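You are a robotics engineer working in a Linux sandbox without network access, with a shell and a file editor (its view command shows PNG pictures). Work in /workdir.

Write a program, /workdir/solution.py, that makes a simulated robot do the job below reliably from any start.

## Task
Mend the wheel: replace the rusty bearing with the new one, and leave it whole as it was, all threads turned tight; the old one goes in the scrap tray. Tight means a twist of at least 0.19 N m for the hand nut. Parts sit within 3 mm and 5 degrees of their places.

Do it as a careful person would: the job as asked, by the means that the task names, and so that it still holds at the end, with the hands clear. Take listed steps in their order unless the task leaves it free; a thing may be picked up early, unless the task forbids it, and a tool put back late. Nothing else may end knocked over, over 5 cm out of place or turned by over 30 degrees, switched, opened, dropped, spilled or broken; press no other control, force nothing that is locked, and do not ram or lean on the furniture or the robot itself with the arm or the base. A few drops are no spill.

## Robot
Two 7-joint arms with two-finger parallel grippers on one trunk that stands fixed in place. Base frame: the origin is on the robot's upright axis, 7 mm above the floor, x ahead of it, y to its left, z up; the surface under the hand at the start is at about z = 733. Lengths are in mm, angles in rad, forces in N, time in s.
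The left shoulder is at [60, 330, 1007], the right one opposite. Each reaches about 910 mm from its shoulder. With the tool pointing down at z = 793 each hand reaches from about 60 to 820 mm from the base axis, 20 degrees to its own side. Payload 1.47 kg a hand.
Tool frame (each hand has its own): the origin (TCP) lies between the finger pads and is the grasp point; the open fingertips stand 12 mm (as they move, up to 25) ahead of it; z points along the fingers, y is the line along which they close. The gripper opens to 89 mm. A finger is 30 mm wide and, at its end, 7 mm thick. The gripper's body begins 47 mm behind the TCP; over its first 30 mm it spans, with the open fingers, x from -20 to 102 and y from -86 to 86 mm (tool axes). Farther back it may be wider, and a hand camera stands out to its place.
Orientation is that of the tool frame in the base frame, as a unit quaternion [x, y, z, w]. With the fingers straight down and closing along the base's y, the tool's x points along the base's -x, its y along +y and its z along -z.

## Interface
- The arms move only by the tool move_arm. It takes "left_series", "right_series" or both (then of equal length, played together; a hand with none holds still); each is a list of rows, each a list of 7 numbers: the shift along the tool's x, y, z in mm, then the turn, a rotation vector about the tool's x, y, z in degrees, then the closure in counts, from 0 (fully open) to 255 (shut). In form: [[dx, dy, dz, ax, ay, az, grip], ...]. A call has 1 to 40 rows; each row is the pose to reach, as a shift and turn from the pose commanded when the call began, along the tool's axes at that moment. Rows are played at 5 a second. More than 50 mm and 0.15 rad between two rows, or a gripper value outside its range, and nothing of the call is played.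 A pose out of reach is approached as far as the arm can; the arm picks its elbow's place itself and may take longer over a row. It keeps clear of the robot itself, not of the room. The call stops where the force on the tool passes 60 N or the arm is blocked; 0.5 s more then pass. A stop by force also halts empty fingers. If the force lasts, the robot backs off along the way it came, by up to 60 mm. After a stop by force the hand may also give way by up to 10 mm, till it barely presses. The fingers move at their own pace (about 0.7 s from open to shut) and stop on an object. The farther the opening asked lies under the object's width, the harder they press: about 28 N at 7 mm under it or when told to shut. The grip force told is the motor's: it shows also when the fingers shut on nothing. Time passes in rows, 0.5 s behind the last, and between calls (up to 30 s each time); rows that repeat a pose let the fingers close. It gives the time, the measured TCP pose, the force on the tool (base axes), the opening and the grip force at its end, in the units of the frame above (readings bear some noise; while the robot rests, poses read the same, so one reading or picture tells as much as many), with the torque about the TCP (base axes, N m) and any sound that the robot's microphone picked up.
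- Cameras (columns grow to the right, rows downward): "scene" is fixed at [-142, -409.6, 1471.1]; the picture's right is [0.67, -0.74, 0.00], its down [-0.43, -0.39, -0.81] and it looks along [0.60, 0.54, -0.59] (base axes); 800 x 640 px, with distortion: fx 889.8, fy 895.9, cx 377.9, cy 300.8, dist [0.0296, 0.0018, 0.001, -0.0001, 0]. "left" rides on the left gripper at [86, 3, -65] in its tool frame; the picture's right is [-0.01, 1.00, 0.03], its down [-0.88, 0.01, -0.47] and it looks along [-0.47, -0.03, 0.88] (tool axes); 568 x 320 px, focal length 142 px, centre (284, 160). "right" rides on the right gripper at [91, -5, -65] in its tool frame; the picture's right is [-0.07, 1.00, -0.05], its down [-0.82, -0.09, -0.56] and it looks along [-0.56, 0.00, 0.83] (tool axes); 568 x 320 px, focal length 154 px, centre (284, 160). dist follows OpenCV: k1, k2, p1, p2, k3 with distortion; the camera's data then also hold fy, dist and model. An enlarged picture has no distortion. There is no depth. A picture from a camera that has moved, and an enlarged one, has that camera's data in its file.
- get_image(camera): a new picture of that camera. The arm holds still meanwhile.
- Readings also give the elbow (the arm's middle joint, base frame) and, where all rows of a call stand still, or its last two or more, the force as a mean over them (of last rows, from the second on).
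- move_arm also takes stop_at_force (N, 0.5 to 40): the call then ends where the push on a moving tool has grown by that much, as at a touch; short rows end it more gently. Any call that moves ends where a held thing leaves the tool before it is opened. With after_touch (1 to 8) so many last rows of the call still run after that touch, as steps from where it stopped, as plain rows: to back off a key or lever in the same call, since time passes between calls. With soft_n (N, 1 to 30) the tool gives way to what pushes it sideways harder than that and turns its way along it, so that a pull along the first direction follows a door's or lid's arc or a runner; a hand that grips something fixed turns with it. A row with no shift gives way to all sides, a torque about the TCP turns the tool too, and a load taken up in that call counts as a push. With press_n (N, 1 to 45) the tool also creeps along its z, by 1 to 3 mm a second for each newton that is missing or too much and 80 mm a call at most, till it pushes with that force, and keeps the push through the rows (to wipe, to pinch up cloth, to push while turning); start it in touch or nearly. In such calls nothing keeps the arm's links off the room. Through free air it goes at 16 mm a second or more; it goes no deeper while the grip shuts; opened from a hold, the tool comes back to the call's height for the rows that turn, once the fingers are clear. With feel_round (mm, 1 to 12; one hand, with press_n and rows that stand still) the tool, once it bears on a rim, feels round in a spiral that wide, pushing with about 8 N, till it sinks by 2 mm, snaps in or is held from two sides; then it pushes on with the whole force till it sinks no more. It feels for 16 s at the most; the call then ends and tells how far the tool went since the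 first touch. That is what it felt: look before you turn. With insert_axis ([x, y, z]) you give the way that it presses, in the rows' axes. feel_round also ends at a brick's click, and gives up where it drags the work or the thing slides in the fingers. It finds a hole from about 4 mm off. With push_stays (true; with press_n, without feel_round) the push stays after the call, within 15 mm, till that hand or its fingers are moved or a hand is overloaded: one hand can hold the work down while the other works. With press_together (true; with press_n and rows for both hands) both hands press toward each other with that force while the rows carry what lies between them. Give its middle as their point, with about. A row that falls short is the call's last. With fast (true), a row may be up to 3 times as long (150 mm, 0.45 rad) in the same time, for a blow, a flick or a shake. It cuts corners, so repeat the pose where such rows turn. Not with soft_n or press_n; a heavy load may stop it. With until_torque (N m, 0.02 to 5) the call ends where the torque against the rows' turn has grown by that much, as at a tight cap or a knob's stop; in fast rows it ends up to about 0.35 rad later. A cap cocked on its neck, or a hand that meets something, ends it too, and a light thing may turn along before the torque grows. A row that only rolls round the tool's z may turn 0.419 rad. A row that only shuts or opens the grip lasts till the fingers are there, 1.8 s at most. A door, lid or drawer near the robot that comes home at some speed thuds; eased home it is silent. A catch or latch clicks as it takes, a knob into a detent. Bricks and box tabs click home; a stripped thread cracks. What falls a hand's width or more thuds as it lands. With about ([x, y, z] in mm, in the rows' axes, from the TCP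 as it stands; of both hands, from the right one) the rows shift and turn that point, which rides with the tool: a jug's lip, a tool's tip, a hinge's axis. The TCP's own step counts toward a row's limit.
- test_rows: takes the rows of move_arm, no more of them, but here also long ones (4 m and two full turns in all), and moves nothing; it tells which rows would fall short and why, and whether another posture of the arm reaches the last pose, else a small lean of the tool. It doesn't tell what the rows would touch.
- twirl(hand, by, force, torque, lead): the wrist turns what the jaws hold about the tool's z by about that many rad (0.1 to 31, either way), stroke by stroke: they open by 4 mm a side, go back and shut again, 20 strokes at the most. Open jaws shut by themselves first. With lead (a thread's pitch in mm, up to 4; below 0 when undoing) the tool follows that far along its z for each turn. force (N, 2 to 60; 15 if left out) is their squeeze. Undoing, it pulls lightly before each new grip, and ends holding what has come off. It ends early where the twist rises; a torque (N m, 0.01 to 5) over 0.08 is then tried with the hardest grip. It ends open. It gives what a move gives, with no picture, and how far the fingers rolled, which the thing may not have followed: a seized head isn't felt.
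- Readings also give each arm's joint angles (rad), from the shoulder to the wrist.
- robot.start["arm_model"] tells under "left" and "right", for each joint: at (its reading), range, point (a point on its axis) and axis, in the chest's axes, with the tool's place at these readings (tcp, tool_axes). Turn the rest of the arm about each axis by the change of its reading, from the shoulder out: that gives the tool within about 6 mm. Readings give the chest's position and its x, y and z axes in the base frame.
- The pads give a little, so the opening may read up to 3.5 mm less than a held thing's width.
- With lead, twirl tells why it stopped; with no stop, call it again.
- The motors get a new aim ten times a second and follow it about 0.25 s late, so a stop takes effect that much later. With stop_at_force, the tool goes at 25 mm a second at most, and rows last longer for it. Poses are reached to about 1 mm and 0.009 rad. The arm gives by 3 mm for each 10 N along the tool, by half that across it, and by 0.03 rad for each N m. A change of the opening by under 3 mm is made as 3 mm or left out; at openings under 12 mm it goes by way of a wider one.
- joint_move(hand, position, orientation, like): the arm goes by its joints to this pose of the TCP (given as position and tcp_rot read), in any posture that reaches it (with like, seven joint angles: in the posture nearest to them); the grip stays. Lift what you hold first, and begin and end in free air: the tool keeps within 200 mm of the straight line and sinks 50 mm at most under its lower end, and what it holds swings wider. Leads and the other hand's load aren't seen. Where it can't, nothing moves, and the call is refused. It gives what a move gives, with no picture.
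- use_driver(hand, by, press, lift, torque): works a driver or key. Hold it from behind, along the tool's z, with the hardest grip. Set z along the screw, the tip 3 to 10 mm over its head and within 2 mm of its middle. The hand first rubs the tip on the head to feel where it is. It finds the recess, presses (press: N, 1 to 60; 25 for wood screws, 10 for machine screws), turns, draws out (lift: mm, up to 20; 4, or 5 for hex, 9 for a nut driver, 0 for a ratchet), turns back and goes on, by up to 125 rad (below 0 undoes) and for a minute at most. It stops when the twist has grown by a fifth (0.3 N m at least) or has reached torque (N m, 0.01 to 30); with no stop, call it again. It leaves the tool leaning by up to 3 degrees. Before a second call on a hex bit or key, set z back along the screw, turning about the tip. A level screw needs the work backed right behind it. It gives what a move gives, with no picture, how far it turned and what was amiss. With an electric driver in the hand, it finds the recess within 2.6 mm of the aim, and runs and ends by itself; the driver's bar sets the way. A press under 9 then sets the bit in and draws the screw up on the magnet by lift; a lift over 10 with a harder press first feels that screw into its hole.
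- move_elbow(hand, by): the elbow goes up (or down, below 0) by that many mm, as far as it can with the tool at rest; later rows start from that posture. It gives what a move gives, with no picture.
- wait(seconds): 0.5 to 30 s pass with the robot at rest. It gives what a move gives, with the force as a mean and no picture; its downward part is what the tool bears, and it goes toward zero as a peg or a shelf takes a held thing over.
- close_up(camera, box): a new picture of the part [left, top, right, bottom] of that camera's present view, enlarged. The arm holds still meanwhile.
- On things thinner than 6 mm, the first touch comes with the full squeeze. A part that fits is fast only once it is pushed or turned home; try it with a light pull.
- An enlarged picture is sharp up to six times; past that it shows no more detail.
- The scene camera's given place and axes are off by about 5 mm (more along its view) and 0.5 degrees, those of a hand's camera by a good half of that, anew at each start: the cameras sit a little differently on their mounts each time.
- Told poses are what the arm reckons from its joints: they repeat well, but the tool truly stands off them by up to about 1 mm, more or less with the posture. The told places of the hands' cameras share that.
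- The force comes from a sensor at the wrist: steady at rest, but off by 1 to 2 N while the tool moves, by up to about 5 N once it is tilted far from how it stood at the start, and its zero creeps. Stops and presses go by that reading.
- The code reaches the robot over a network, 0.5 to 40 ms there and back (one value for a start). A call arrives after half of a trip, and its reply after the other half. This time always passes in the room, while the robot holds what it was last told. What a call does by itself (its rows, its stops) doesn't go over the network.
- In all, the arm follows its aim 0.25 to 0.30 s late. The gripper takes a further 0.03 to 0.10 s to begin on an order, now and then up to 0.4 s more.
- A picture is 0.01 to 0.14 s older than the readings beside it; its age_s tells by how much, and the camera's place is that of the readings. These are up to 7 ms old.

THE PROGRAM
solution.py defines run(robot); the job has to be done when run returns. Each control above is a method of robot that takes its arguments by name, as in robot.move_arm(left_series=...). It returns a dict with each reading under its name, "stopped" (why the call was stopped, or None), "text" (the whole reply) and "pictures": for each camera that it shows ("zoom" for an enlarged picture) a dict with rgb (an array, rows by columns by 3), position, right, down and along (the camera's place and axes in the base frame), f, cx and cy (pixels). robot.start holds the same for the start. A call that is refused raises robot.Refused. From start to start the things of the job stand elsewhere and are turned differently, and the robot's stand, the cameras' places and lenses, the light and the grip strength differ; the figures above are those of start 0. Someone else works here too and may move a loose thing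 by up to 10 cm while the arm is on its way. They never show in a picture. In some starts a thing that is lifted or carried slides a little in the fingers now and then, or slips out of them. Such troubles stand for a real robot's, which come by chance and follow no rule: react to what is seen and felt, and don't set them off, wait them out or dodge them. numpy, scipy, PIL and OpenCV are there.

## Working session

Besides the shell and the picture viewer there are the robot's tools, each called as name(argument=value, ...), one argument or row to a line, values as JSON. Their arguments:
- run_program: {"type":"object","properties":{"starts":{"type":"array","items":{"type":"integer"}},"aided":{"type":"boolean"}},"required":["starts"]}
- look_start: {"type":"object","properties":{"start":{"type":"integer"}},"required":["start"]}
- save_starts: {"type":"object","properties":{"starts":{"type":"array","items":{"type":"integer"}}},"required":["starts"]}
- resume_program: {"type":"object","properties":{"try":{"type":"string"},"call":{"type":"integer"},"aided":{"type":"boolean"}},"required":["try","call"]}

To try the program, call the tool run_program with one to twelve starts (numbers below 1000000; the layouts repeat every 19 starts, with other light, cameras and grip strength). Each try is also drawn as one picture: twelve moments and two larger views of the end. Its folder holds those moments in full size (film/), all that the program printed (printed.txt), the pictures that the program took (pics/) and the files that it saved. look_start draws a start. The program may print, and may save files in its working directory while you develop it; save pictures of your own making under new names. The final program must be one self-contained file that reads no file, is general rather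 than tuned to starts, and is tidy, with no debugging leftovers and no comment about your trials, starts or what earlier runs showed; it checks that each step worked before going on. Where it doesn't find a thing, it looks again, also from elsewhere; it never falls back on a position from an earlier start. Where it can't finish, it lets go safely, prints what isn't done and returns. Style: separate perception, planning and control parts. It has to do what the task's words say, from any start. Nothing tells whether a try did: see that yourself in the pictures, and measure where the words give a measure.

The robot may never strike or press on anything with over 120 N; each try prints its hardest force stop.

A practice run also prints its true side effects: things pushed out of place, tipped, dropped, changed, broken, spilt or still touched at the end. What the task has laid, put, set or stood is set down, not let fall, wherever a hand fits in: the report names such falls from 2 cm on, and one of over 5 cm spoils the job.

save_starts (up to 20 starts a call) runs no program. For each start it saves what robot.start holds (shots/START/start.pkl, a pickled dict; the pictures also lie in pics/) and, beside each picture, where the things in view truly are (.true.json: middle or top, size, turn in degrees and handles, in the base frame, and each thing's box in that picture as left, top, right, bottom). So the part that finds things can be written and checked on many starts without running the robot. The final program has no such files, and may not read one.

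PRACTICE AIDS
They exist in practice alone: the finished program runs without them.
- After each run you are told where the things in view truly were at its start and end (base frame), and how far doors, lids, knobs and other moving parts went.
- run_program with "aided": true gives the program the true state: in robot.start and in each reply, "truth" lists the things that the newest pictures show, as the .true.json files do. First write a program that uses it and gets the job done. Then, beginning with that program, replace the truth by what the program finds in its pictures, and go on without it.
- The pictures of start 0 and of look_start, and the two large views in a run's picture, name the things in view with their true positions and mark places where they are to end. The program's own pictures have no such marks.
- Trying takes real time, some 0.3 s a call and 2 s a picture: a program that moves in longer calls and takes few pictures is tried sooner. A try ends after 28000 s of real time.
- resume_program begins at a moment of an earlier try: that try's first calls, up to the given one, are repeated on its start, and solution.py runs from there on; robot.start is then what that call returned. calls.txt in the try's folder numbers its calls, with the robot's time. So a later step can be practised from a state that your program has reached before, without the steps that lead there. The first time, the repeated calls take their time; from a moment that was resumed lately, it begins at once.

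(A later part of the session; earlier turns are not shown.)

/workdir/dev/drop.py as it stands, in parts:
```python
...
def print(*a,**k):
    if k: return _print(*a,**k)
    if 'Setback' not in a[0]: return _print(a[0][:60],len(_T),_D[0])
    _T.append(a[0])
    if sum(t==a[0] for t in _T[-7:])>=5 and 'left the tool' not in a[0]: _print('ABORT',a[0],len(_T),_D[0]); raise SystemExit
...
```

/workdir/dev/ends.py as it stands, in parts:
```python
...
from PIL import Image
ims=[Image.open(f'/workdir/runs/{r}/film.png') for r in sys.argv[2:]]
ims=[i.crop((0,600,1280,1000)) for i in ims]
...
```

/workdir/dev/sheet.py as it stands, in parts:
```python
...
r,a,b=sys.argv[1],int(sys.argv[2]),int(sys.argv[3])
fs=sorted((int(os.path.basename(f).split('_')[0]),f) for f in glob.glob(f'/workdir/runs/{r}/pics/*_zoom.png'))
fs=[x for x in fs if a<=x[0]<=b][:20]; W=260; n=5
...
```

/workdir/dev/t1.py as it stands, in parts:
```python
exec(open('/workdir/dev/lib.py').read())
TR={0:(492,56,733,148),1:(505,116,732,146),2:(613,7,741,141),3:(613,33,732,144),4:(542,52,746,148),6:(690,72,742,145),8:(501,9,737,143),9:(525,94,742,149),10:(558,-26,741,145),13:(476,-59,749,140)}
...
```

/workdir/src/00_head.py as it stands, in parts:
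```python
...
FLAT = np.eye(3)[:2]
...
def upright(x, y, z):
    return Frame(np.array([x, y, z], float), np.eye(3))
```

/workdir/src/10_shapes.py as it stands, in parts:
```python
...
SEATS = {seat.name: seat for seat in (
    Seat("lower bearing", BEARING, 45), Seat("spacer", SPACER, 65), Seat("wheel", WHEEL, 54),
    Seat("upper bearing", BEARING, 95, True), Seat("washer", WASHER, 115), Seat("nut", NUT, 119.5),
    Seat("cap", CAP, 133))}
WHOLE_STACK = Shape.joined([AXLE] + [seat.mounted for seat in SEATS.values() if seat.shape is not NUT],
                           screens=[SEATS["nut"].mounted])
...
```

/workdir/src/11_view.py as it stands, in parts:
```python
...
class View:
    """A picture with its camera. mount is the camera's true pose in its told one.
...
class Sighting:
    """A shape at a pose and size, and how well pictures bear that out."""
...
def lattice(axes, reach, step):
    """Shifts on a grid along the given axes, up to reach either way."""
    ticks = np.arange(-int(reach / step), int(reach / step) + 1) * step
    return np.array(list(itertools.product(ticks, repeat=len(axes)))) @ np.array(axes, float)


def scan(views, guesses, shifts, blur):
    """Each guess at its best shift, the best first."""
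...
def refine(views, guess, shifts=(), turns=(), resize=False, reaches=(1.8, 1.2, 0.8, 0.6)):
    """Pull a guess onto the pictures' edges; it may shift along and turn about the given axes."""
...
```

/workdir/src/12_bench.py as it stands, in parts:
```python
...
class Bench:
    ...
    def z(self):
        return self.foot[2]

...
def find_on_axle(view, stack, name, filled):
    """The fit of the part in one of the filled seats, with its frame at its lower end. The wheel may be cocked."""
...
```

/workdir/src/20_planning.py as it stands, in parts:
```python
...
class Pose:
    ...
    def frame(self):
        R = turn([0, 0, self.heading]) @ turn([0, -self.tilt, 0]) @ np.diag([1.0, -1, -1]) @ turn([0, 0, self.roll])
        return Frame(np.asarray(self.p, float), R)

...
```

run_program(
  starts=[312,313,314,315,316,317,318,319,320,321,322,325],
)

```text
start 312: the program ran to its end; ended at 468 s after 377 calls; force stops 0; side effects: none; picture: runs/052_start312/film.png
truly, at the start (base frame, mm): tyred wheel middle [501.0, 9.0, 813.0], turned -86.0 degrees; bearing middle [298.0, -112.0, 746.0], turned -54.0 degrees; thrust washer middle [501.0, 9.0, 848.0], turned -86.0 degrees; hand nut middle [501.0, 9.0, 857.0], turned -86.0 degrees; axle cap middle [501.0, 9.0, 873.0], turned -86.0 degrees; rusty bearing middle [501.0, 9.0, 837.0], turned -86.0 degrees; scrap tray top [496.0, -147.0, 740.0], turned -37.0 degrees; scrap tray middle [496.0, -147.0, 751.0], turned -37.0 degrees; wood block middle [428.0, 100.0, 744.0], turned -105.0 degrees
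truly, at the end (base frame, mm): tyred wheel middle [501.0, 9.0, 813.0], turned -86.0 degrees; bearing middle [501.0, 9.0, 837.0], turned 155.0 degrees; thrust washer middle [501.0, 8.0, 848.0], turned -85.0 degrees; hand nut middle [501.0, 9.0, 857.0], turned 163.0 degrees; axle cap middle [501.0, 9.0, 873.0], turned -87.0 degrees; rusty bearing middle [502.0, -141.0, 750.0], turned -87.0 degrees; scrap tray top [497.0, -146.0, 740.0], turned -37.0 degrees; touch-up caddy middle [389.0, 473.0, 760.0], turned -87.0 degrees
The wheel is mended.

start 313: the program ran to its end; ended at 640 s after 518 calls; force stops 0; side effects: none; picture: runs/052_start313/film.png
truly, at the start (base frame, mm): bearing middle [438.0, -41.0, 752.0], turned 160.0 degrees; tyred wheel middle [525.0, 94.0, 821.0], turned -87.0 degrees; bearing middle [525.0, 94.0, 846.0], turned -87.0 degrees; thrust washer middle [525.0, 94.0, 858.0], turned -87.0 degrees; hand nut middle [525.0, 94.0, 867.0], turned -87.0 degrees; axle cap middle [525.0, 94.0, 884.0], turned -87.0 degrees; scrap tray top [559.0, -20.0, 746.0], turned -177.0 degrees; wood block middle [367.0, 216.0, 750.0], turned -132.0 degrees; scrap tray middle [559.0, -20.0, 757.0], turned -177.0 degrees
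truly, at the end (base frame, mm): tyred wheel middle [525.0, 93.0, 821.0], turned -86.0 degrees; bearing middle [525.0, 93.0, 846.0], turned -87.0 degrees; thrust washer middle [525.0, 93.0, 858.0], turned -91.0 degrees; hand nut middle [525.0, 94.0, 867.0], turned -12.0 degrees; axle cap middle [525.0, 94.0, 884.0], turned -87.0 degrees; rusty bearing middle [560.0, -18.0, 756.0], turned -105.0 degrees; scrap tray top [559.0, -20.0, 746.0], turned -177.0 degrees; touch-up caddy middle [457.0, 552.0, 768.0], turned -81.0 degrees; wood block middle [367.0, 216.0, 750.0], turned -132.0 degrees
Setback: the spacer has left the fingers
Setback: the left arm did not get there: stopped in row 8 (left hand): the held thing left the tool; the commanded pose is now the measured one
The wheel is mended.

start 314: the program ran to its end; ended at 677 s after 535 calls; force stops 0; side effects: none; picture: runs/052_start314/film.png
truly, at the start (base frame, mm): bearing middle [499.0, -149.0, 751.0], turned -61.0 degrees; tyred wheel middle [558.0, -26.0, 819.0], turned -90.0 degrees; bearing middle [558.0, -26.0, 843.0], turned -90.0 degrees; thrust washer middle [558.0, -26.0, 854.0], turned -90.0 degrees; hand nut middle [558.0, -26.0, 863.0], turned -90.0 degrees; axle cap middle [558.0, -26.0, 880.0], turned -90.0 degrees; scrap tray top [378.0, -201.0, 745.0], turned 172.0 degrees; scrap tray middle [378.0, -201.0, 757.0], turned 172.0 degrees; wood block middle [410.0, 59.0, 748.0], turned -49.0 degrees
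truly, at the end (base frame, mm): tyred wheel middle [558.0, -25.0, 819.0], turned -91.0 degrees; bearing middle [558.0, -25.0, 843.0], turned -89.0 degrees; thrust washer middle [558.0, -25.0, 854.0], turned -100.0 degrees; hand nut middle [558.0, -26.0, 863.0], turned -45.0 degrees; axle cap middle [558.0, -26.0, 880.0], turned -86.0 degrees; rusty bearing middle [377.0, -200.0, 755.0], turned -89.0 degrees; scrap tray top [378.0, -201.0, 745.0], turned 172.0 degrees; touch-up caddy middle [527.0, 477.0, 766.0], turned -64.0 degrees; scrap tray middle [378.0, -201.0, 757.0], turned 172.0 degrees
Setback: the right arm did not get there: stopped in row 11 (right hand): the held thing left the tool; the commanded pose is now the measured one
Setback: the wheel has slid in the fingers
Setback: the right arm did not get there: stopped in row 4 (right hand): the held thing left the tool; the commanded pose is now the measured one
Setback: the right arm did not get there: stopped in row 4 (right hand): the held thing left the tool; the commanded pose is now the measured one
The wheel is mended.

start 315: the program ran to its end; ended at 524 s after 399 calls; force stops 0; side effects: none; picture: runs/052_start315/film.png
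truly, at the start (base frame, mm): tyred wheel middle [534.0, 43.0, 813.0], turned -88.0 degrees; bearing middle [455.0, -111.0, 744.0], turned 128.0 degrees; thrust washer middle [534.0, 43.0, 850.0], turned -88.0 degrees; hand nut middle [534.0, 43.0, 859.0], turned -88.0 degrees; axle cap middle [534.0, 43.0, 876.0], turned -88.0 degrees; rusty bearing middle [534.0, 43.0, 838.0], turned -88.0 degrees; scrap tray top [559.0, -99.0, 738.0], turned 97.0 degrees; wood block middle [428.0, 192.0, 741.0], turned -55.0 degrees; scrap tray middle [559.0, -99.0, 748.0], turned 97.0 degrees
truly, at the end (base frame, mm): 
The wheel is mended.

start 316: the program ran to its end; ended at 460 s after 379 calls; force stops 0; side effects: none; picture: runs/052_start316/film.png
truly, at the start (base frame, mm): tyred wheel middle [536.0, 79.0, 823.0], turned -93.0 degrees; bearing middle [395.0, -51.0, 755.0], turned 73.0 degrees; thrust washer middle [536.0, 79.0, 858.0], turned -93.0 degrees; hand nut middle [536.0, 79.0, 867.0], turned -93.0 degrees; axle cap middle [536.0, 79.0, 884.0], turned -93.0 degrees; rusty bearing middle [536.0, 79.0, 847.0], turned -93.0 degrees; scrap tray top [531.0, -95.0, 750.0], turned -140.0 degrees; wood block middle [480.0, 195.0, 761.0], turned -70.0 degrees
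truly, at the end (base frame, mm): 
The wheel is mended.

start 317: the program ran to its end; ended at 574 s after 468 calls; force stops 0; side effects: none; picture: runs/052_start317/film.png
truly, at the start (base frame, mm): 
truly, at the end (base frame, mm): 
Setback: the new bearing is not where it seemed to be
The wheel is mended.

start 318: the program ran to its end; ended at 537 s after 424 calls; force stops 0; side effects: none; picture: runs/052_start318/film.png
truly, at the start (base frame, mm): tyred wheel middle [494.0, -10.0, 818.0], turned -95.0 degrees; bearing middle [316.0, -115.0, 749.0], turned 50.0 degrees; thrust washer middle [494.0, -10.0, 855.0], turned -95.0 degrees; hand nut middle [494.0, -10.0, 864.0], turned -95.0 degrees; axle cap middle [494.0, -10.0, 881.0], turned -95.0 degrees; rusty bearing middle [494.0, -10.0, 843.0], turned -95.0 degrees; scrap tray top [486.0, -137.0, 744.0], turned 78.0 degrees; scrap tray middle [486.0, -137.0, 756.0], turned 78.0 degrees; wood block middle [355.0, 88.0, 756.0], turned 86.0 degrees; leaflet middle [686.0, -79.0, 873.0], turned -91.0 degrees
truly, at the end (base frame, mm): 
The wheel is mended.

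start 319: the program ran to its end; ended at 691 s after 524 calls; force stops 0; side effects: none; picture: runs/052_start319/film.png
truly, at the start (base frame, mm): bearing middle [336.0, -132.0, 747.0], turned 32.0 degrees; tyred wheel middle [533.0, -31.0, 813.0], turned -94.0 degrees; bearing middle [533.0, -31.0, 837.0], turned -94.0 degrees; thrust washer middle [533.0, -31.0, 849.0], turned -94.0 degrees; hand nut middle [533.0, -31.0, 857.0], turned -94.0 degrees; axle cap middle [533.0, -31.0, 874.0], turned -94.0 degrees; scrap tray top [519.0, -178.0, 741.0], turned 59.0 degrees; wood block middle [449.0, 114.0, 745.0], turned -78.0 degrees; scrap tray middle [519.0, -178.0, 752.0], turned 59.0 degrees; leaflet middle [741.0, -47.0, 877.0], turned -93.0 degrees
truly, at the end (base frame, mm): bearing middle [533.0, -31.0, 790.0], turned 30.0 degrees; tyred wheel middle [533.0, -31.0, 813.0], turned -100.0 degrees; bearing middle [533.0, -32.0, 837.0], turned -102.0 degrees; thrust washer middle [533.0, -31.0, 849.0], turned -95.0 degrees; hand nut middle [533.0, -31.0, 857.0], turned -17.0 degrees; axle cap middle [533.0, -31.0, 874.0], turned -93.0 degrees; rusty bearing middle [515.0, -181.0, 751.0], turned -126.0 degrees; scrap tray top [519.0, -178.0, 741.0], turned 59.0 degrees; touch-up caddy middle [553.0, 409.0, 761.0], turned -92.0 degrees
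Setback: the right arm did not get there: stopped in row 2 (right hand): the held thing left the tool; the commanded pose is now the measured one
The wheel is mended.

start 320: the program ran to its end; ended at 536 s after 421 calls; force stops 0; side effects: none; picture: runs/052_start320/film.png
truly, at the start (base frame, mm): tyred wheel middle [588.0, 45.0, 815.0], turned -129.0 degrees; bearing middle [490.0, 136.0, 750.0], turned 76.0 degrees; thrust washer middle [588.0, 45.0, 850.0], turned -129.0 degrees; hand nut middle [588.0, 45.0, 858.0], turned -129.0 degrees; axle cap middle [588.0, 45.0, 874.0], turned -129.0 degrees; rusty bearing middle [588.0, 45.0, 839.0], turned -129.0 degrees; scrap tray top [434.0, -57.0, 745.0], turned 104.0 degrees; scrap tray middle [434.0, -57.0, 755.0], turned 104.0 degrees; leaflet middle [758.0, -117.0, 888.0], turned -128.0 degrees
truly, at the end (base frame, mm): 
truly, parts that move: door turns from 0 (shut) to 100 (open) degrees: 0 at the start, 0 to 0 on the way, 0 at the end
Setback: the left arm did not get there: stopped in row 6 (left hand): the held thing left the tool; the commanded pose is now the measured one
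The wheel is mended.

start 321: the program ran to its end; ended at 466 s after 363 calls; force stops 0; side effects: none; picture: runs/052_start321/film.png
truly, at the start (base frame, mm): tyred wheel middle [583.0, 111.0, 824.0], turned -83.0 degrees; bearing middle [430.0, 40.0, 754.0], turned -101.0 degrees; thrust washer middle [583.0, 111.0, 860.0], turned -83.0 degrees; hand nut middle [583.0, 111.0, 870.0], turned 29.0 degrees; axle cap middle [583.0, 111.0, 886.0], turned -83.0 degrees; rusty bearing middle [583.0, 111.0, 848.0], turned -83.0 degrees; scrap tray top [590.0, -66.0, 748.0], turned -65.0 degrees; wood block middle [441.0, 241.0, 752.0], turned -47.0 degrees; scrap tray middle [590.0, -66.0, 758.0], turned -65.0 degrees
truly, at the end (base frame, mm): 
The wheel is mended.

start 322: the program ran to its end; ended at 483 s after 400 calls; force stops 0; side effects: none; picture: runs/052_start322/film.png
truly, at the start (base frame, mm): tyred wheel middle [618.0, 8.0, 818.0], turned -128.0 degrees; bearing middle [423.0, -59.0, 750.0], turned 102.0 degrees; thrust washer middle [618.0, 8.0, 854.0], turned -128.0 degrees; hand nut middle [618.0, 8.0, 863.0], turned -128.0 degrees; axle cap middle [618.0, 8.0, 879.0], turned -128.0 degrees; rusty bearing middle [618.0, 8.0, 842.0], turned -128.0 degrees; scrap tray top [497.0, -151.0, 744.0], turned -115.0 degrees; scrap tray middle [497.0, -151.0, 755.0], turned -115.0 degrees
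truly, at the end (base frame, mm): 
The wheel is mended.

start 325: the program ran to its end; ended at 492 s after 404 calls; force stops 0; side effects: none; picture: runs/052_start325/film.png
truly, at the start (base frame, mm): 
truly, at the end (base frame, mm): tyred wheel middle [612.0, 7.0, 816.0], turned -134.0 degrees; bearing middle [613.0, 7.0, 840.0], turned 65.0 degrees; thrust washer middle [612.0, 7.0, 852.0], turned -135.0 degrees; hand nut middle [613.0, 7.0, 860.0], turned -110.0 degrees; axle cap middle [613.0, 7.0, 876.0], turned -136.0 degrees; rusty bearing middle [544.0, -109.0, 755.0], turned 174.0 degrees; scrap tray top [542.0, -107.0, 745.0], turned 19.0 degrees
The wheel is mended.
```

```bash
cd /workdir && cat dev/ends.py; ls runs/052_start315/film; cat > dev/ends2.py <<'E'
import sys,glob,os,cv2,json,numpy as np
def num(f): return int(os.path.basename(f).split('_')[0])
rows=[]
for r in sys.argv[2:]:
    d=f'/workdir/runs/{r}/'; z=sorted(glob.glob(d+'pics/*_zoom.png'),key=num)
    wide=sorted(glob.glob(d+'pics/*_left.png')+glob.glob(d+'pics/*_right.png'),key=num)
    film=cv2.imread(d+'film.png'); H,W=film.shape[:2]
    ims=[cv2.imread(z[-1]),cv2.imread(wide[-1]),film[H-400:,70:570],film[H-380:H-20,640:]]
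    ims=[cv2.resize(i,(int(i.shape[1]*220/i.shape[0]),220),interpolation=cv2.INTER_AREA) for i in ims]
    row=np.hstack(ims); cv2.putText(row,r[-3:],(3,18),0,0.6,(0,255,255),2); rows.append(row)
W=max(r.shape[1] for r in rows); cv2.imwrite(sys.argv[1],np.vstack([np.pad(r,((0,0),(0,W-r.shape[1]),(0,0))) for r in rows]))
E
python dev/ends2.py pics/x.png 052_start{315,316,317,318,320,321,322}
```

```text
import sys
from PIL import Image
ims=[Image.open(f'/workdir/runs/{r}/film.png') for r in sys.argv[2:]]
ims=[i.crop((0,600,1280,1000)) for i in ims]
o=Image.new('RGB',(1280,400*len(ims)))
for k,i in enumerate(ims): o.paste(i,(0,400*k))
o.save(sys.argv[1])
00_0s.png
01_25s.png
02_51s.png
03_83s.png
04_105s.png
05_131s.png
06_165s.png
07_210s.png
08_261s.png
09_351s.png
10_433s.png
11_524s.png
```

View /workdir/pics/x.png

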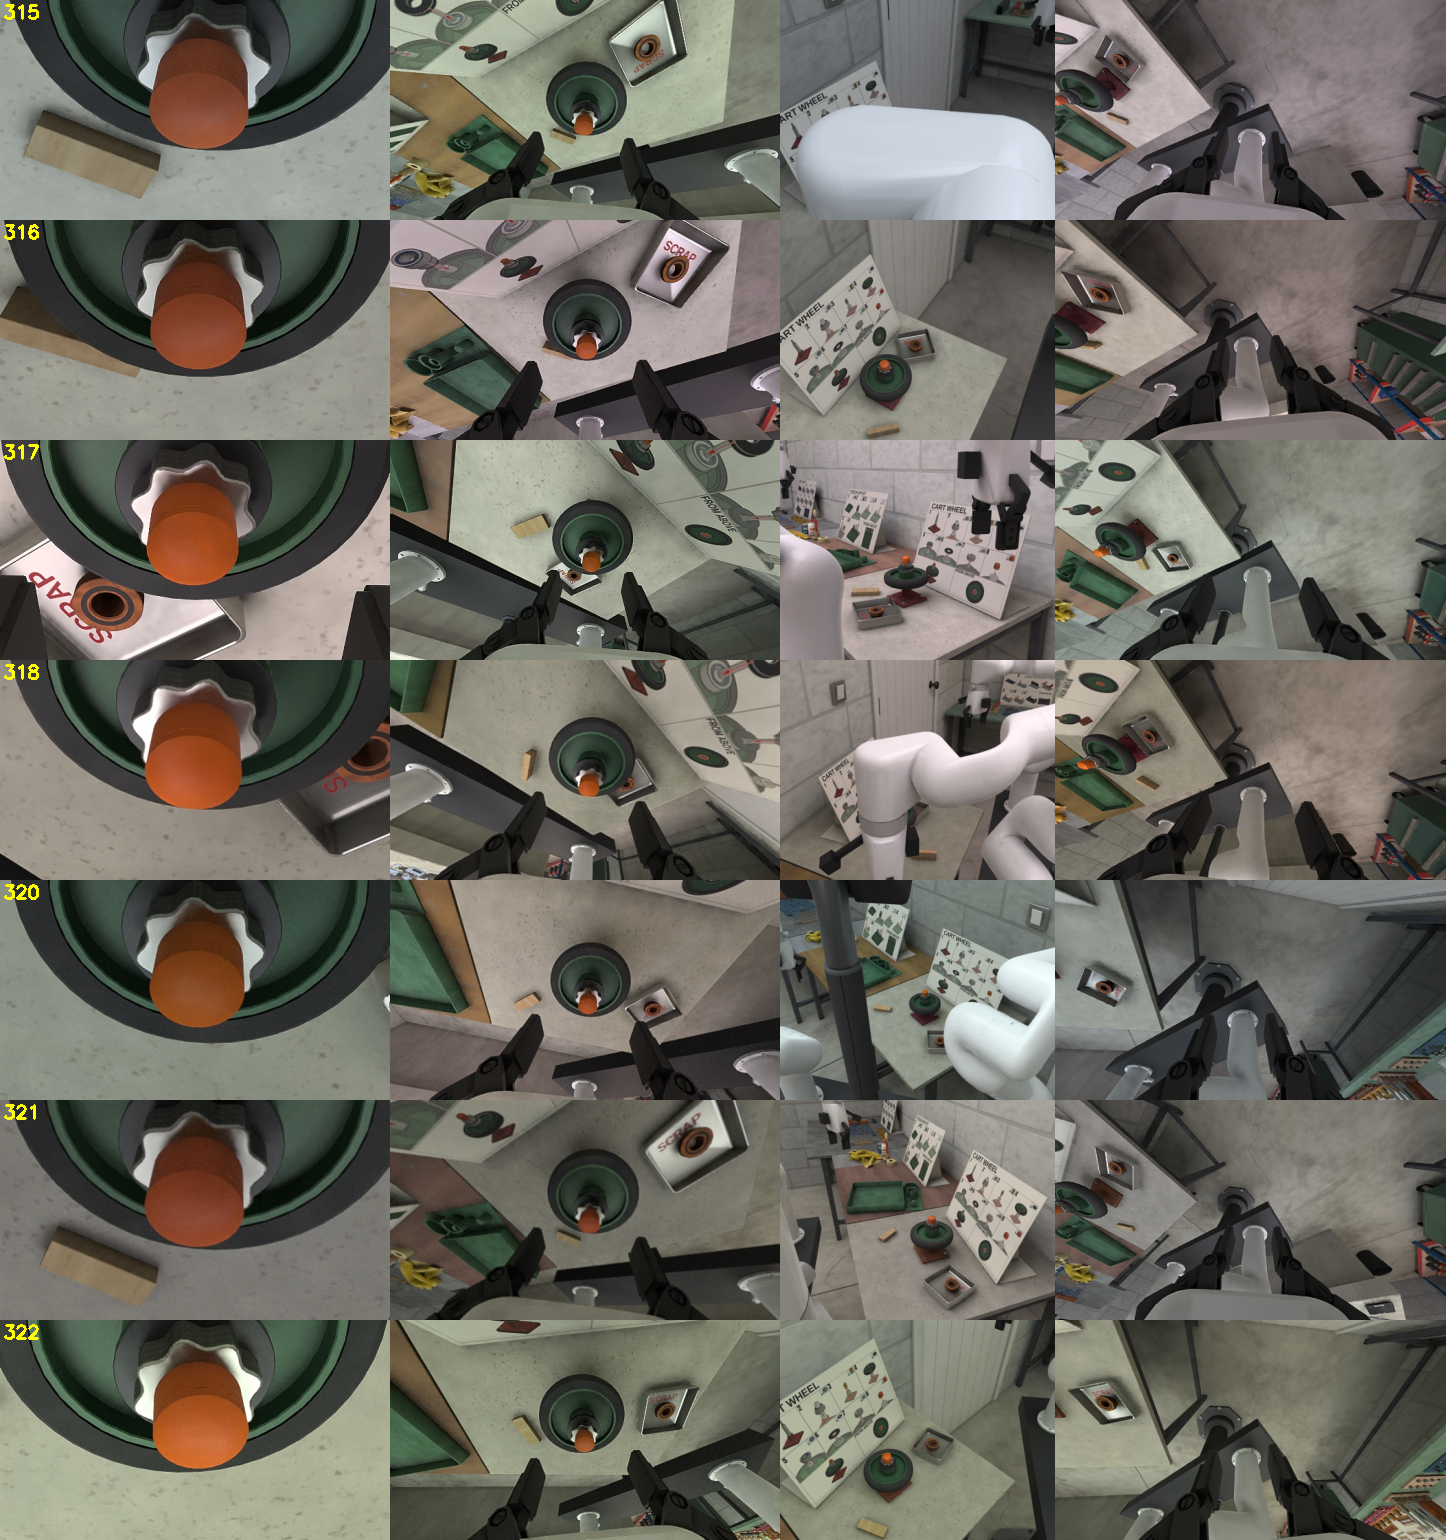

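```bash
cd /workdir && cat > dev/seated.py <<'E'
exec(open('/workdir/dev/lib.py').read())
def num(f): return int(os.path.basename(f).split('_')[0])
for r in sys.argv[1:]:
    z=sorted(glob.glob(f'/workdir/runs/{r}/pics/*_zoom.json'),key=num); P=[json.load(open(f)) for f in z]; L=P[-1]
    i=next(i for i,p in enumerate(P) if np.linalg.norm(np.subtract(p['position'],L['position']))<4 and abs(p['f']/L['f']-1)<0.06)
    out=[]
    for k in (i,-1):
        v=View(dict(P[k],rgb=cv2.imread(z[k][:-5]+'.png')[:,:,::-1]),upright(0,0,0),None)
        if not out:
            e,a=np.array(P[k]['position']),np.array(P[k]['along']); gs=[]
            for s in (0.92,0.95,0.98,1.0):
                zc=e[2]-250+(SEATS['cap'].foot+13)*s; c=e+a*(zc-e[2])/a[2]; gs.append(Sighting(WHOLE_STACK,upright(c[0],c[1],e[2]-250),s))
            st=refine([v],scan([v],gs,lattice(np.eye(3),6,1.5),1.0)[0],np.eye(3))
        st=refine([v],st,FLAT)
        out.append([find_on_axle(v,st,n,SEATS) for n in ('cap','nut','washer')])
    print(r,*[f"{n} {np.round(b.frame.p-a.frame.p,1)} ({b.score:.2f})" for n,a,b in zip(('cap','nut','washer'),*out)])
E
python dev/seated.py 052_start{312,315,316,317,318,320,321,322}; grep -n "def screw_on" -A42 src/31_hand.py
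```

```text
052_start312 cap [ 6.5 -4.  10.2] (0.19) nut [-0.  -0.1 17.8] (0.17) washer [1.6 6.4 0. ] (0.27)
052_start315 cap [-2.3  1.4 15. ] (0.29) nut [-0.2  1.2 26.7] (0.00) washer [2.6 2.8 0. ] (0.00)
052_start316 cap [ 1.  -0.6 11. ] (0.48) nut [-2.   1.8 -4.5] (0.47) washer [0.  3.6 0. ] (0.18)
052_start317 cap [-1.9 -0.2 -1.8] (0.43) nut [-0.4  0.3 -3.8] (0.32) washer [-3.9  4.5  0. ] (0.50)
052_start318 cap [1.5 3.  7.1] (0.35) nut [ 2.1  2.8 29.5] (0.23) washer [10.5  4.1  0. ] (-0.07)
052_start320 cap [-0.7 -0.1  6.9] (0.42) nut [-4.5  2.7 -8.3] (0.31) washer [ 0.7 -3.3  0. ] (0.37)
052_start321 cap [ 9.8 -6.8 33.4] (0.12) nut [-0.9 -1.1 22.3] (0.24) washer [6.1 6.5 0. ] (-0.04)
052_start322 cap [-8.   4.2 -1.1] (0.32) nut [ 0.   0.4 21.6] (0.07) washer [-0.7 -0.9  0. ] (0.37)
158:    def screw_on(self, home):
159-        """Turn the held nut, which bears on its thread, down to the pose home and tighten it."""
160-        lowest = home.p[2] + 0.6
161-        start, caught = home.at_height(max(self.tool.p[2] - 1.0, lowest)), False
162-        for stroke in range(16):
163-            end = self._along_thread(start, -self.STROKE)
164-            self.move(start)
165-            if self.move(end, swing=23 if end.p[2] > home.p[2] else 8, until_torque=0.15):
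166-                self.check_hold()
167-                if self._tighten(end.heading - 20):
168-                    return
169-            elif not caught:
170-                caught = self._is_on_thread()
171-                if not caught and stroke >= 2:
172-                    raise Trouble("the nut does not find its thread")
173-            start = replace(home, heading=home.heading + wrap(self.pose.heading - home.heading, 45))
174-            start = start.at_height(max(self.pose.p[2] if caught else self.tool.p[2], lowest))
175-            self._regrip(start)
176-            start = start if caught else start.shifted(-UP)
177-        raise Trouble("the nut does not come tight")
178-
179-    def _tighten(self, last_heading):
180-        """Turn on in steps, small ones where it is stiff. Returns whether the twist came up to the mark."""
181-        angle = 0.0
182-        while self.pose.heading > last_heading:
183-            angle = 0.55 if self.moment[2] > 0.14 else min(angle + 0.6, 6)
184-            self.move(self._along_thread(self.pose, -angle))
185-            self.check_hold()
186-            if self.moment[2] > self.TIGHT:
187-                dbg("tight", self.moment[2])
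188-                return True
189-        return False
190-
191-
```

run_program(
  starts=[323,324,326,327,328,329,330,344,351,352,357,360],
)

```text
start 323: the program ran to its end; ended at 639 s after 499 calls; force stops 0; side effects: none; picture: runs/053_start323/film.png
truly, at the start (base frame, mm): bearing middle [311.0, -7.0, 743.0], turned 160.0 degrees; tyred wheel middle [492.0, 56.0, 812.0], turned -91.0 degrees; bearing middle [492.0, 56.0, 836.0], turned -91.0 degrees; thrust washer middle [492.0, 56.0, 848.0], turned -91.0 degrees; hand nut middle [492.0, 56.0, 857.0], turned -91.0 degrees; axle cap middle [492.0, 56.0, 874.0], turned -91.0 degrees; scrap tray top [447.0, -78.0, 737.0], turned -22.0 degrees; wood block middle [397.0, 133.0, 741.0], turned -122.0 degrees; scrap tray middle [447.0, -78.0, 749.0], turned -22.0 degrees
truly, at the end (base frame, mm): tyred wheel middle [492.0, 56.0, 812.0], turned -120.0 degrees; bearing middle [492.0, 56.0, 836.0], turned -91.0 degrees; thrust washer middle [492.0, 56.0, 848.0], turned -91.0 degrees; hand nut middle [492.0, 56.0, 857.0], turned 146.0 degrees; axle cap middle [492.0, 56.0, 874.0], turned -93.0 degrees; rusty bearing middle [443.0, -80.0, 747.0], turned -125.0 degrees; scrap tray top [447.0, -78.0, 737.0], turned -22.0 degrees; touch-up caddy middle [431.0, 512.0, 759.0], turned -91.0 degrees
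Setback: the wheel is not where it seemed to be
The wheel is mended.

start 324: the program ran to its end; ended at 506 s after 411 calls; force stops 0; side effects: none; picture: runs/053_start324/film.png
truly, at the start (base frame, mm): tyred wheel middle [505.0, 116.0, 810.0], turned -96.0 degrees; bearing middle [361.0, -77.0, 742.0], turned 98.0 degrees; thrust washer middle [505.0, 116.0, 846.0], turned -96.0 degrees; hand nut middle [505.0, 116.0, 855.0], turned -96.0 degrees; axle cap middle [505.0, 116.0, 871.0], turned -96.0 degrees; rusty bearing middle [505.0, 116.0, 834.0], turned -96.0 degrees; scrap tray top [464.0, -34.0, 736.0], turned 1.0 degrees; wood block middle [385.0, 271.0, 739.0], turned -148.0 degrees; scrap tray middle [464.0, -34.0, 748.0], turned 1.0 degrees
truly, at the end (base frame, mm): tyred wheel middle [505.0, 116.0, 810.0], turned -96.0 degrees; thrust washer middle [505.0, 116.0, 846.0], turned -97.0 degrees; hand nut middle [505.0, 116.0, 855.0], turned 146.0 degrees; axle cap middle [505.0, 116.0, 871.0], turned -94.0 degrees; rusty bearing middle [465.0, -38.0, 746.0], turned -115.0 degrees; scrap tray top [464.0, -34.0, 736.0], turned 1.0 degrees; wood block middle [385.0, 271.0, 739.0], turned -148.0 degrees; touch-up caddy middle [512.0, 583.0, 756.0], turned -110.0 degrees
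The wheel is mended.

start 326: the program ran to its end; ended at 612 s after 493 calls; force stops 0; side effects: none; picture: runs/053_start326/film.png
truly, at the start (base frame, mm): bearing middle [390.0, -25.0, 742.0], turned 157.0 degrees; tyred wheel middle [613.0, 33.0, 809.0], turned -133.0 degrees; bearing middle [613.0, 33.0, 833.0], turned -133.0 degrees; thrust washer middle [613.0, 33.0, 844.0], turned -133.0 degrees; hand nut middle [613.0, 33.0, 854.0], turned 49.0 degrees; axle cap middle [613.0, 33.0, 870.0], turned -133.0 degrees; scrap tray top [516.0, 100.0, 736.0], turned -51.0 degrees; scrap tray middle [516.0, 100.0, 748.0], turned -51.0 degrees; wood block middle [642.0, 154.0, 739.0], turned -169.0 degrees
truly, at the end (base frame, mm): tyred wheel middle [613.0, 32.0, 809.0], turned -133.0 degrees; bearing middle [614.0, 32.0, 833.0], turned -133.0 degrees; thrust washer middle [614.0, 33.0, 844.0], turned -133.0 degrees; hand nut middle [613.0, 33.0, 853.0], turned 57.0 degrees; axle cap middle [613.0, 33.0, 870.0], turned -133.0 degrees; rusty bearing middle [515.0, 98.0, 746.0], turned -132.0 degrees; scrap tray top [516.0, 100.0, 736.0], turned -51.0 degrees; door middle [288.0, -913.0, 991.0], turned to 0.0 degrees (shut 0.0, open 100.0)
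truly, parts that move: door turns from 0 (shut) to 100 (open) degrees: 0 at the start, 0 to 0 on the way, 0 at the end
The wheel is mended.

start 327: the program ran to its end; ended at 698 s after 512 calls; force stops 0; side effects: none; picture: runs/053_start327/film.png
truly, at the start (base frame, mm): bearing middle [658.0, -30.0, 756.0], turned 81.0 degrees; tyred wheel middle [542.0, 52.0, 825.0], turned -92.0 degrees; bearing middle [542.0, 52.0, 849.0], turned -92.0 degrees; thrust washer middle [542.0, 52.0, 861.0], turned -92.0 degrees; hand nut middle [542.0, 52.0, 870.0], turned -92.0 degrees; axle cap middle [542.0, 52.0, 887.0], turned -92.0 degrees; scrap tray top [408.0, 23.0, 750.0], turned 142.0 degrees; wood block middle [445.0, 209.0, 754.0], turned -132.0 degrees; scrap tray middle [408.0, 23.0, 761.0], turned 142.0 degrees
truly, at the end (base frame, mm): tyred wheel middle [542.0, 53.0, 825.0], turned -94.0 degrees; bearing middle [542.0, 53.0, 849.0], turned -92.0 degrees; thrust washer middle [542.0, 53.0, 861.0], turned -92.0 degrees; hand nut middle [542.0, 52.0, 870.0], turned -18.0 degrees; axle cap middle [542.0, 52.0, 887.0], turned -92.0 degrees; rusty bearing middle [408.0, 22.0, 760.0], turned -124.0 degrees; scrap tray top [408.0, 23.0, 750.0], turned 142.0 degrees; touch-up caddy middle [494.0, 545.0, 769.0], turned -120.0 degrees; wood block middle [445.0, 209.0, 754.0], turned -132.0 degrees
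Setback: the new bearing is not where it seemed to be
The wheel is mended.

start 328: the program ran to its end; ended at 518 s after 460 calls; force stops 0; side effects: none; picture: runs/053_start328/film.png
truly, at the start (base frame, mm): tyred wheel middle [564.0, 67.0, 819.0], turned -95.0 degrees; bearing middle [413.0, -165.0, 750.0], turned 129.0 degrees; thrust washer middle [564.0, 67.0, 856.0], turned -95.0 degrees; hand nut middle [564.0, 67.0, 865.0], turned -95.0 degrees; axle cap middle [564.0, 67.0, 882.0], turned -95.0 degrees; rusty bearing middle [564.0, 67.0, 844.0], turned -95.0 degrees; scrap tray top [409.0, 1.0, 744.0], turned 48.0 degrees; scrap tray middle [409.0, 1.0, 754.0], turned 48.0 degrees; wood block middle [491.0, 156.0, 748.0], turned -96.0 degrees
truly, at the end (base frame, mm): tyred wheel middle [564.0, 68.0, 819.0], turned -96.0 degrees; bearing middle [564.0, 67.0, 844.0], turned -42.0 degrees; thrust washer middle [564.0, 67.0, 856.0], turned -97.0 degrees; hand nut middle [564.0, 67.0, 865.0], turned 125.0 degrees; axle cap middle [564.0, 67.0, 882.0], turned -65.0 degrees; rusty bearing middle [408.0, 0.0, 754.0], turned -112.0 degrees; scrap tray top [409.0, 1.0, 744.0], turned 48.0 degrees; touch-up caddy middle [536.0, 552.0, 766.0], turned -98.0 degrees
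Setback: the nut is not where it seemed to be
The wheel is mended.

start 329: the program ran to its end; ended at 628 s after 472 calls; force stops 0; side effects: none; picture: runs/053_start329/film.png
truly, at the start (base frame, mm): bearing middle [512.0, 58.0, 752.0], turned 39.0 degrees; tyred wheel middle [690.0, 72.0, 820.0], turned -89.0 degrees; bearing middle [690.0, 72.0, 844.0], turned -89.0 degrees; thrust washer middle [690.0, 72.0, 856.0], turned -89.0 degrees; hand nut middle [690.0, 72.0, 865.0], turned 47.0 degrees; axle cap middle [690.0, 72.0, 881.0], turned -89.0 degrees; scrap tray top [720.0, -71.0, 746.0], turned -26.0 degrees; wood block middle [612.0, 163.0, 750.0], turned -144.0 degrees
truly, at the end (base frame, mm): tyred wheel middle [690.0, 73.0, 820.0], turned -90.0 degrees; bearing middle [690.0, 72.0, 844.0], turned -91.0 degrees; thrust washer middle [690.0, 72.0, 856.0], turned -90.0 degrees; hand nut middle [690.0, 72.0, 864.0], turned 42.0 degrees; axle cap middle [690.0, 72.0, 881.0], turned -88.0 degrees; rusty bearing middle [716.0, -69.0, 756.0], turned -69.0 degrees; scrap tray top [720.0, -71.0, 746.0], turned -26.0 degrees
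The wheel is mended.

start 330: the program ran to its end; ended at 580 s after 466 calls; force stops 0; side effects: none; picture: runs/053_start330/film.png
truly, at the start (base frame, mm): bearing middle [362.0, -114.0, 747.0], turned -168.0 degrees; tyred wheel middle [483.0, 36.0, 812.0], turned -92.0 degrees; bearing middle [483.0, 36.0, 835.0], turned -92.0 degrees; thrust washer middle [483.0, 36.0, 846.0], turned -92.0 degrees; hand nut middle [483.0, 36.0, 855.0], turned -92.0 degrees; axle cap middle [483.0, 36.0, 871.0], turned -92.0 degrees; scrap tray top [483.0, -96.0, 742.0], turned 13.0 degrees; wood block middle [385.0, 209.0, 745.0], turned -74.0 degrees; leaflet middle [701.0, 15.0, 882.0], turned -89.0 degrees; scrap tray middle [483.0, -96.0, 754.0], turned 13.0 degrees; touch-up caddy middle [402.0, 495.0, 763.0], turned -94.0 degrees
truly, at the end (base frame, mm): tyred wheel middle [483.0, 35.0, 812.0], turned -85.0 degrees; bearing middle [483.0, 35.0, 835.0], turned -77.0 degrees; thrust washer middle [483.0, 36.0, 846.0], turned -91.0 degrees; hand nut middle [483.0, 36.0, 855.0], turned -94.0 degrees; axle cap middle [483.0, 36.0, 871.0], turned -92.0 degrees; rusty bearing middle [490.0, -97.0, 751.0], turned -121.0 degrees; scrap tray top [483.0, -96.0, 742.0], turned 13.0 degrees; touch-up caddy middle [402.0, 495.0, 763.0], turned -94.0 degrees; wood block middle [385.0, 209.0, 745.0], turned -74.0 degrees
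The wheel is mended.

start 344: the program ran to its end; ended at 596 s after 472 calls; force stops 0; side effects: none; picture: runs/053_start344/film.png
truly, at the start (base frame, mm): 
truly, at the end (base frame, mm): tyred wheel middle [613.0, 7.0, 816.0], turned 156.0 degrees; bearing middle [613.0, 7.0, 841.0], turned -5.0 degrees; thrust washer middle [613.0, 7.0, 852.0], turned -65.0 degrees; hand nut middle [613.0, 7.0, 860.0], turned -112.0 degrees; axle cap middle [613.0, 7.0, 876.0], turned -133.0 degrees; rusty bearing middle [540.0, -106.0, 755.0], turned 144.0 degrees; scrap tray top [542.0, -107.0, 745.0], turned 19.0 degrees
Setback: the fingers shut to 0 mm, not 49
Setback: the washer is not where it seemed to be
The wheel is mended.

start 351: the program ran to its end; ended at 697 s after 533 calls; force stops 0; side effects: none; picture: runs/053_start351/film.png
truly, at the start (base frame, mm): bearing middle [438.0, -41.0, 752.0], turned 160.0 degrees; tyred wheel middle [525.0, 93.0, 821.0], turned -87.0 degrees; bearing middle [525.0, 93.0, 846.0], turned -87.0 degrees; thrust washer middle [525.0, 93.0, 858.0], turned -87.0 degrees; hand nut middle [525.0, 93.0, 867.0], turned -87.0 degrees; axle cap middle [525.0, 93.0, 884.0], turned -87.0 degrees; scrap tray top [559.0, -20.0, 746.0], turned -177.0 degrees; scrap tray middle [559.0, -20.0, 757.0], turned -177.0 degrees; wood block middle [367.0, 215.0, 750.0], turned -132.0 degrees
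truly, at the end (base frame, mm): tyred wheel middle [525.0, 94.0, 821.0], turned -87.0 degrees; bearing middle [525.0, 93.0, 846.0], turned -86.0 degrees; thrust washer middle [525.0, 92.0, 858.0], turned -87.0 degrees; hand nut middle [525.0, 93.0, 867.0], turned 1.0 degrees; axle cap middle [525.0, 93.0, 884.0], turned -88.0 degrees; rusty bearing middle [560.0, -18.0, 756.0], turned -105.0 degrees; scrap tray top [559.0, -20.0, 746.0], turned -177.0 degrees; touch-up caddy middle [457.0, 552.0, 768.0], turned -81.0 degrees; wood block middle [367.0, 215.0, 750.0], turned -132.0 degrees
Setback: the fingers shut to 0 mm, not 43
Setback: the new bearing is not where it seemed to be
The wheel is mended.

start 352: the program ran to its end; ended at 681 s after 518 calls; force stops 0; side effects: none; picture: runs/053_start352/film.png
truly, at the start (base frame, mm): bearing middle [499.0, -149.0, 751.0], turned -61.0 degrees; tyred wheel middle [558.0, -26.0, 819.0], turned -90.0 degrees; bearing middle [558.0, -26.0, 843.0], turned -90.0 degrees; thrust washer middle [558.0, -26.0, 854.0], turned -90.0 degrees; hand nut middle [558.0, -26.0, 863.0], turned -90.0 degrees; axle cap middle [558.0, -26.0, 880.0], turned -90.0 degrees; scrap tray top [378.0, -201.0, 745.0], turned 172.0 degrees; scrap tray middle [378.0, -201.0, 757.0], turned 172.0 degrees; wood block middle [410.0, 59.0, 748.0], turned -49.0 degrees
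truly, at the end (base frame, mm): bearing middle [558.0, -26.0, 794.0], turned -63.0 degrees; brass spacer middle [558.0, -26.0, 818.0], turned -119.0 degrees; tyred wheel middle [558.0, -26.0, 819.0], turned -90.0 degrees; bearing middle [557.0, -25.0, 843.0], turned -90.0 degrees; thrust washer middle [558.0, -27.0, 854.0], turned -90.0 degrees; hand nut middle [558.0, -26.0, 863.0], turned 32.0 degrees; axle cap middle [558.0, -26.0, 880.0], turned -87.0 degrees; rusty bearing middle [378.0, -200.0, 755.0], turned -89.0 degrees; scrap tray top [378.0, -201.0, 745.0], turned 172.0 degrees; touch-up caddy middle [527.0, 477.0, 766.0], turned -64.0 degrees; scrap tray middle [378.0, -201.0, 757.0], turned 172.0 degrees
Setback: the fingers shut to 0 mm, not 42
Setback: the new bearing is not where it seemed to be
The wheel is mended.

start 357: the program ran to its end; ended at 655 s after 503 calls; force stops 0; side effects: none; picture: runs/053_start357/film.png
truly, at the start (base frame, mm): bearing middle [336.0, -132.0, 747.0], turned 32.0 degrees; tyred wheel middle [533.0, -31.0, 813.0], turned -94.0 degrees; bearing middle [533.0, -31.0, 837.0], turned -94.0 degrees; thrust washer middle [533.0, -31.0, 849.0], turned -94.0 degrees; hand nut middle [533.0, -31.0, 857.0], turned -94.0 degrees; axle cap middle [533.0, -31.0, 874.0], turned -94.0 degrees; scrap tray top [519.0, -178.0, 741.0], turned 59.0 degrees; wood block middle [449.0, 114.0, 745.0], turned -78.0 degrees; scrap tray middle [519.0, -178.0, 752.0], turned 59.0 degrees
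truly, at the end (base frame, mm): bearing middle [533.0, -31.0, 790.0], turned 31.0 degrees; tyred wheel middle [534.0, -31.0, 814.0], turned -94.0 degrees; thrust washer middle [534.0, -31.0, 849.0], turned -94.0 degrees; hand nut middle [533.0, -31.0, 857.0], turned -35.0 degrees; axle cap middle [533.0, -31.0, 874.0], turned -90.0 degrees; rusty bearing middle [520.0, -180.0, 751.0], turned -121.0 degrees; scrap tray top [519.0, -178.0, 741.0], turned 59.0 degrees; touch-up caddy middle [553.0, 409.0, 761.0], turned -92.0 degrees
The wheel is mended.

start 360: the program ran to its end; ended at 488 s after 362 calls; force stops 0; side effects: none; picture: runs/053_start360/film.png
truly, at the start (base frame, mm): tyred wheel middle [618.0, 8.0, 818.0], turned -128.0 degrees; bearing middle [423.0, -59.0, 750.0], turned 102.0 degrees; thrust washer middle [618.0, 8.0, 854.0], turned -128.0 degrees; hand nut middle [618.0, 8.0, 863.0], turned -128.0 degrees; axle cap middle [618.0, 8.0, 879.0], turned -128.0 degrees; scrap tray top [497.0, -151.0, 744.0], turned -115.0 degrees
truly, at the end (base frame, mm): tyred wheel middle [618.0, 8.0, 818.0], turned -128.0 degrees; bearing middle [618.0, 8.0, 842.0], turned -36.0 degrees; thrust washer middle [619.0, 8.0, 854.0], turned -128.0 degrees; hand nut middle [618.0, 8.0, 863.0], turned -64.0 degrees; axle cap middle [618.0, 8.0, 879.0], turned -130.0 degrees; rusty bearing middle [498.0, -153.0, 754.0], turned -126.0 degrees; scrap tray top [497.0, -151.0, 745.0], turned -115.0 degrees
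truly, parts that move: light switch rocker turns from -7 (shut) to 7 (open) degrees: 7 at the start, 7 to 7 on the way, 7 at the end
The wheel is mended.
```

```bash
cd /workdir && cat > dev/seated.py <<'E'
exec(open('/workdir/dev/lib.py').read())
def num(f): return int(os.path.basename(f).split('_')[0])
for r in sys.argv[1:]:
    z=sorted(glob.glob(f'/workdir/runs/{r}/pics/*_zoom.json'),key=num); P=[json.load(open(f)) for f in z]; L=P[-1]
    i=next(i for i,p in enumerate(P) if np.linalg.norm(np.subtract(p['position'],L['position']))<4 and abs(p['f']/L['f']-1)<0.06)
    out=[]
    for k in (i,-1):
        p=P[k]; rgb=cv2.imread(z[k][:-5]+'.png')[:,:,::-1]; v=View(dict(p,rgb=rgb),upright(0,0,0),None)
        if not out:
            e=np.array(p['position']); a=np.array(p['along'])+np.array(p['right'])*(rgb.shape[1]/2-p['cx'])/p['f']+np.array(p['down'])*(rgb.shape[0]/2-p['cy'])/p['f']; gs=[]
            for s in (0.92,0.94,0.96,0.98,1.0):
                zc=e[2]-250+(SEATS['cap'].foot+13)*s; c=e+a*(zc-e[2])/a[2]; gs.append(Sighting(WHOLE_STACK,upright(c[0],c[1],e[2]-250),s))
            st=refine([v],scan([v],gs,lattice(np.eye(3),9,1.0),0.7)[0],np.eye(3))
        st=refine([v],st,FLAT)
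        out.append([find_on_axle(v,st,n,SEATS) for n in ('cap','nut','washer')])
    print(r,num(z[i]),num(z[-1]),*[f"{n} {np.round(b.frame.p-a.frame.p,1)} ({a.score:.2f},{b.score:.2f})" for n,a,b in zip(('cap','nut','washer'),*out)])
E
python dev/seated.py 052_start{312,315,316,317,318,320,321,322}; grep -n "TIGHT" solution.py; cmp solution.py dev/final_052.py && echo same; grep -nE "dbg|open\(|pickle|truth|#.*(start [0-9]|trial|earlier run)" solution.py; sed -n 1,40p solution.py
```

```text
052_start312 43 417 cap [-6.2  1.2 -9.5] (0.18,0.00) nut [  2.5  -0.5 -12.3] (0.11,0.12) washer [-0.1 -2.4  0. ] (0.26,0.06)
052_start315 39 442 cap [ 2.1 -0.8 -1.9] (0.40,0.00) nut [ 2.7 -4.3 -4.2] (0.11,0.03) washer [11.  8.  0.] (0.22,0.01)
052_start316 96 419 cap [-0.1  0.2 -0. ] (0.92,0.95) nut [-0.1  0.2 -0. ] (0.70,0.71) washer [-0.6 -0.1  0. ] (0.85,0.86)
052_start317 99 513 cap [-0.3 -0.5 -1.6] (0.96,0.96) nut [-0.3 -0.5 -1.7] (0.77,0.70) washer [0.6 0.4 0. ] (0.87,0.87)
052_start318 38 469 cap [ 3.6  0.6 -1.6] (0.34,0.00) nut [  3.9   0.4 -13.4] (0.15,0.40) washer [3.7 2.5 0. ] (0.17,-0.01)
052_start320 78 464 cap [0.1 0.3 0. ] (0.94,0.93) nut [0.1 0.3 0. ] (0.74,0.74) washer [0.5 0.4 0. ] (0.85,0.85)
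052_start321 37 404 cap [-1.6  2.1 -9.8] (0.17,0.00) nut [  5.5  -3.4 -18.3] (0.14,0.01) washer [-3.3 -0.9  0. ] (0.21,0.07)
052_start322 41 443 cap [ 7.8  0.7 -3.3] (0.28,0.00) nut [-0.4  0.8 -1.8] (0.13,0.06) washer [-1.5  4.3  0. ] (0.21,0.08)
1457:    TIGHT = 0.33
1637:            if self.moment[2] > self.TIGHT:
same
1176:    def way_into_open(self, part):
1985:        way = self.site.way_into_open(part)
"""Mend the cart wheel: take the axle's stack apart, swap the rusty bearing, build it up again.

Lengths are in mm and angles in degrees. The file has four parts: perception (pictures to
poses), planning (grips, free places and paths), control (arm motion) and the job itself.
"""
import contextlib
import itertools
from dataclasses import dataclass, field, replace
from functools import cache, cached_property

import cv2
import numpy as np
from scipy import ndimage
from scipy.optimize import least_squares
from scipy.spatial.transform import Rotation

UP = np.array([0.0, 0.0, 1.0])
FLAT = np.eye(3)[:2]
FULL_OPENING = 88.8


class Trouble(Exception):
    """A step did not work."""


def unit(v):
    return v / (np.linalg.norm(v, axis=-1, keepdims=True) + 1e-12)


def wrap(angle, period=360.0):
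    return (angle + period / 2) % period - period / 2


def turn(vector):
    """Rotation matrix of a rotation vector."""
    return Rotation.from_rotvec(np.asarray(vector, float), degrees=True).as_matrix()


def bearing_of(v):
    return float(np.degrees(np.arctan2(v[1], v[0])))
```

```bash
cd /workdir && sed -i "s/and abs(p\['f'\]\/L\['f'\]-1)<0.06)/and abs(p['f']\/L['f']-1)<0.06 and num(z[i])>60)/" dev/seated.py && python dev/seated.py 052_start{312,315,316,317,318,320,321,322}; grep -l "left the tool\|left the fingers\|slid in" runs/05[23]_*/printed.txt | wc -l; grep -l "not where it seemed\|shut to 0" runs/05[23]_*/printed.txt | wc -l; cat runs/05[23]_*/printed.txt | cut -c1-60 | sort | uniq -c
```

```text
052_start312 106 417 cap [0.1 0.4 0. ] (0.94,0.91) nut [ 0.1  0.4 -0.2] (0.73,0.68) washer [ 0.3 -0.8  0. ] (0.86,0.81)
052_start315 96 442 cap [-0.2  0.2 -0.1] (0.92,0.91) nut [-0.2  0.2 -0.1] (0.75,0.72) washer [-0.8  0.2  0. ] (0.86,0.86)
052_start316 96 419 cap [-0.1  0.2 -0. ] (0.92,0.95) nut [-0.1  0.2 -0. ] (0.70,0.71) washer [-0.6 -0.1  0. ] (0.85,0.86)
052_start317 99 513 cap [-0.3 -0.5 -1.6] (0.96,0.96) nut [-0.3 -0.5 -1.7] (0.77,0.70) washer [0.6 0.4 0. ] (0.87,0.87)
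052_start318 107 469 cap [-0.3 -0.1 -0.1] (0.96,0.95) nut [-0.3 -0.1 -0.1] (0.77,0.73) washer [-0.5  0.8  0. ] (0.87,0.84)
052_start320 78 464 cap [0.1 0.3 0. ] (0.94,0.93) nut [0.1 0.3 0. ] (0.74,0.74) washer [0.5 0.4 0. ] (0.85,0.85)
052_start321 87 404 cap [-0.3  0.  -0.1] (0.92,0.91) nut [-0.3  0.  -0.6] (0.72,0.71) washer [-0.5  0.2  0. ] (0.86,0.83)
052_start322 93 443 cap [-0.1  0.  -0.2] (0.94,0.96) nut [-0.1  0.  -0.2] (0.75,0.75) washer [ 0.1 -0.   0. ] (0.86,0.87)
4
7
      1 Setback: the fingers shut to 0 mm, not 42
      1 Setback: the fingers shut to 0 mm, not 43
      1 Setback: the fingers shut to 0 mm, not 49
      1 Setback: the left arm did not get there: stopped in row 6 (l
      1 Setback: the left arm did not get there: stopped in row 8 (l
      4 Setback: the new bearing is not where it seemed to be
      1 Setback: the nut is not where it seemed to be
      1 Setback: the right arm did not get there: stopped in row 11 
      1 Setback: the right arm did not get there: stopped in row 2 (
      2 Setback: the right arm did not get there: stopped in row 4 (
      1 Setback: the spacer has left the fingers
      1 Setback: the washer is not where it seemed to be
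      1 Setback: the wheel has slid in the fingers
      1 Setback: the wheel is not where it seemed to be
     24 The wheel is mended.
```

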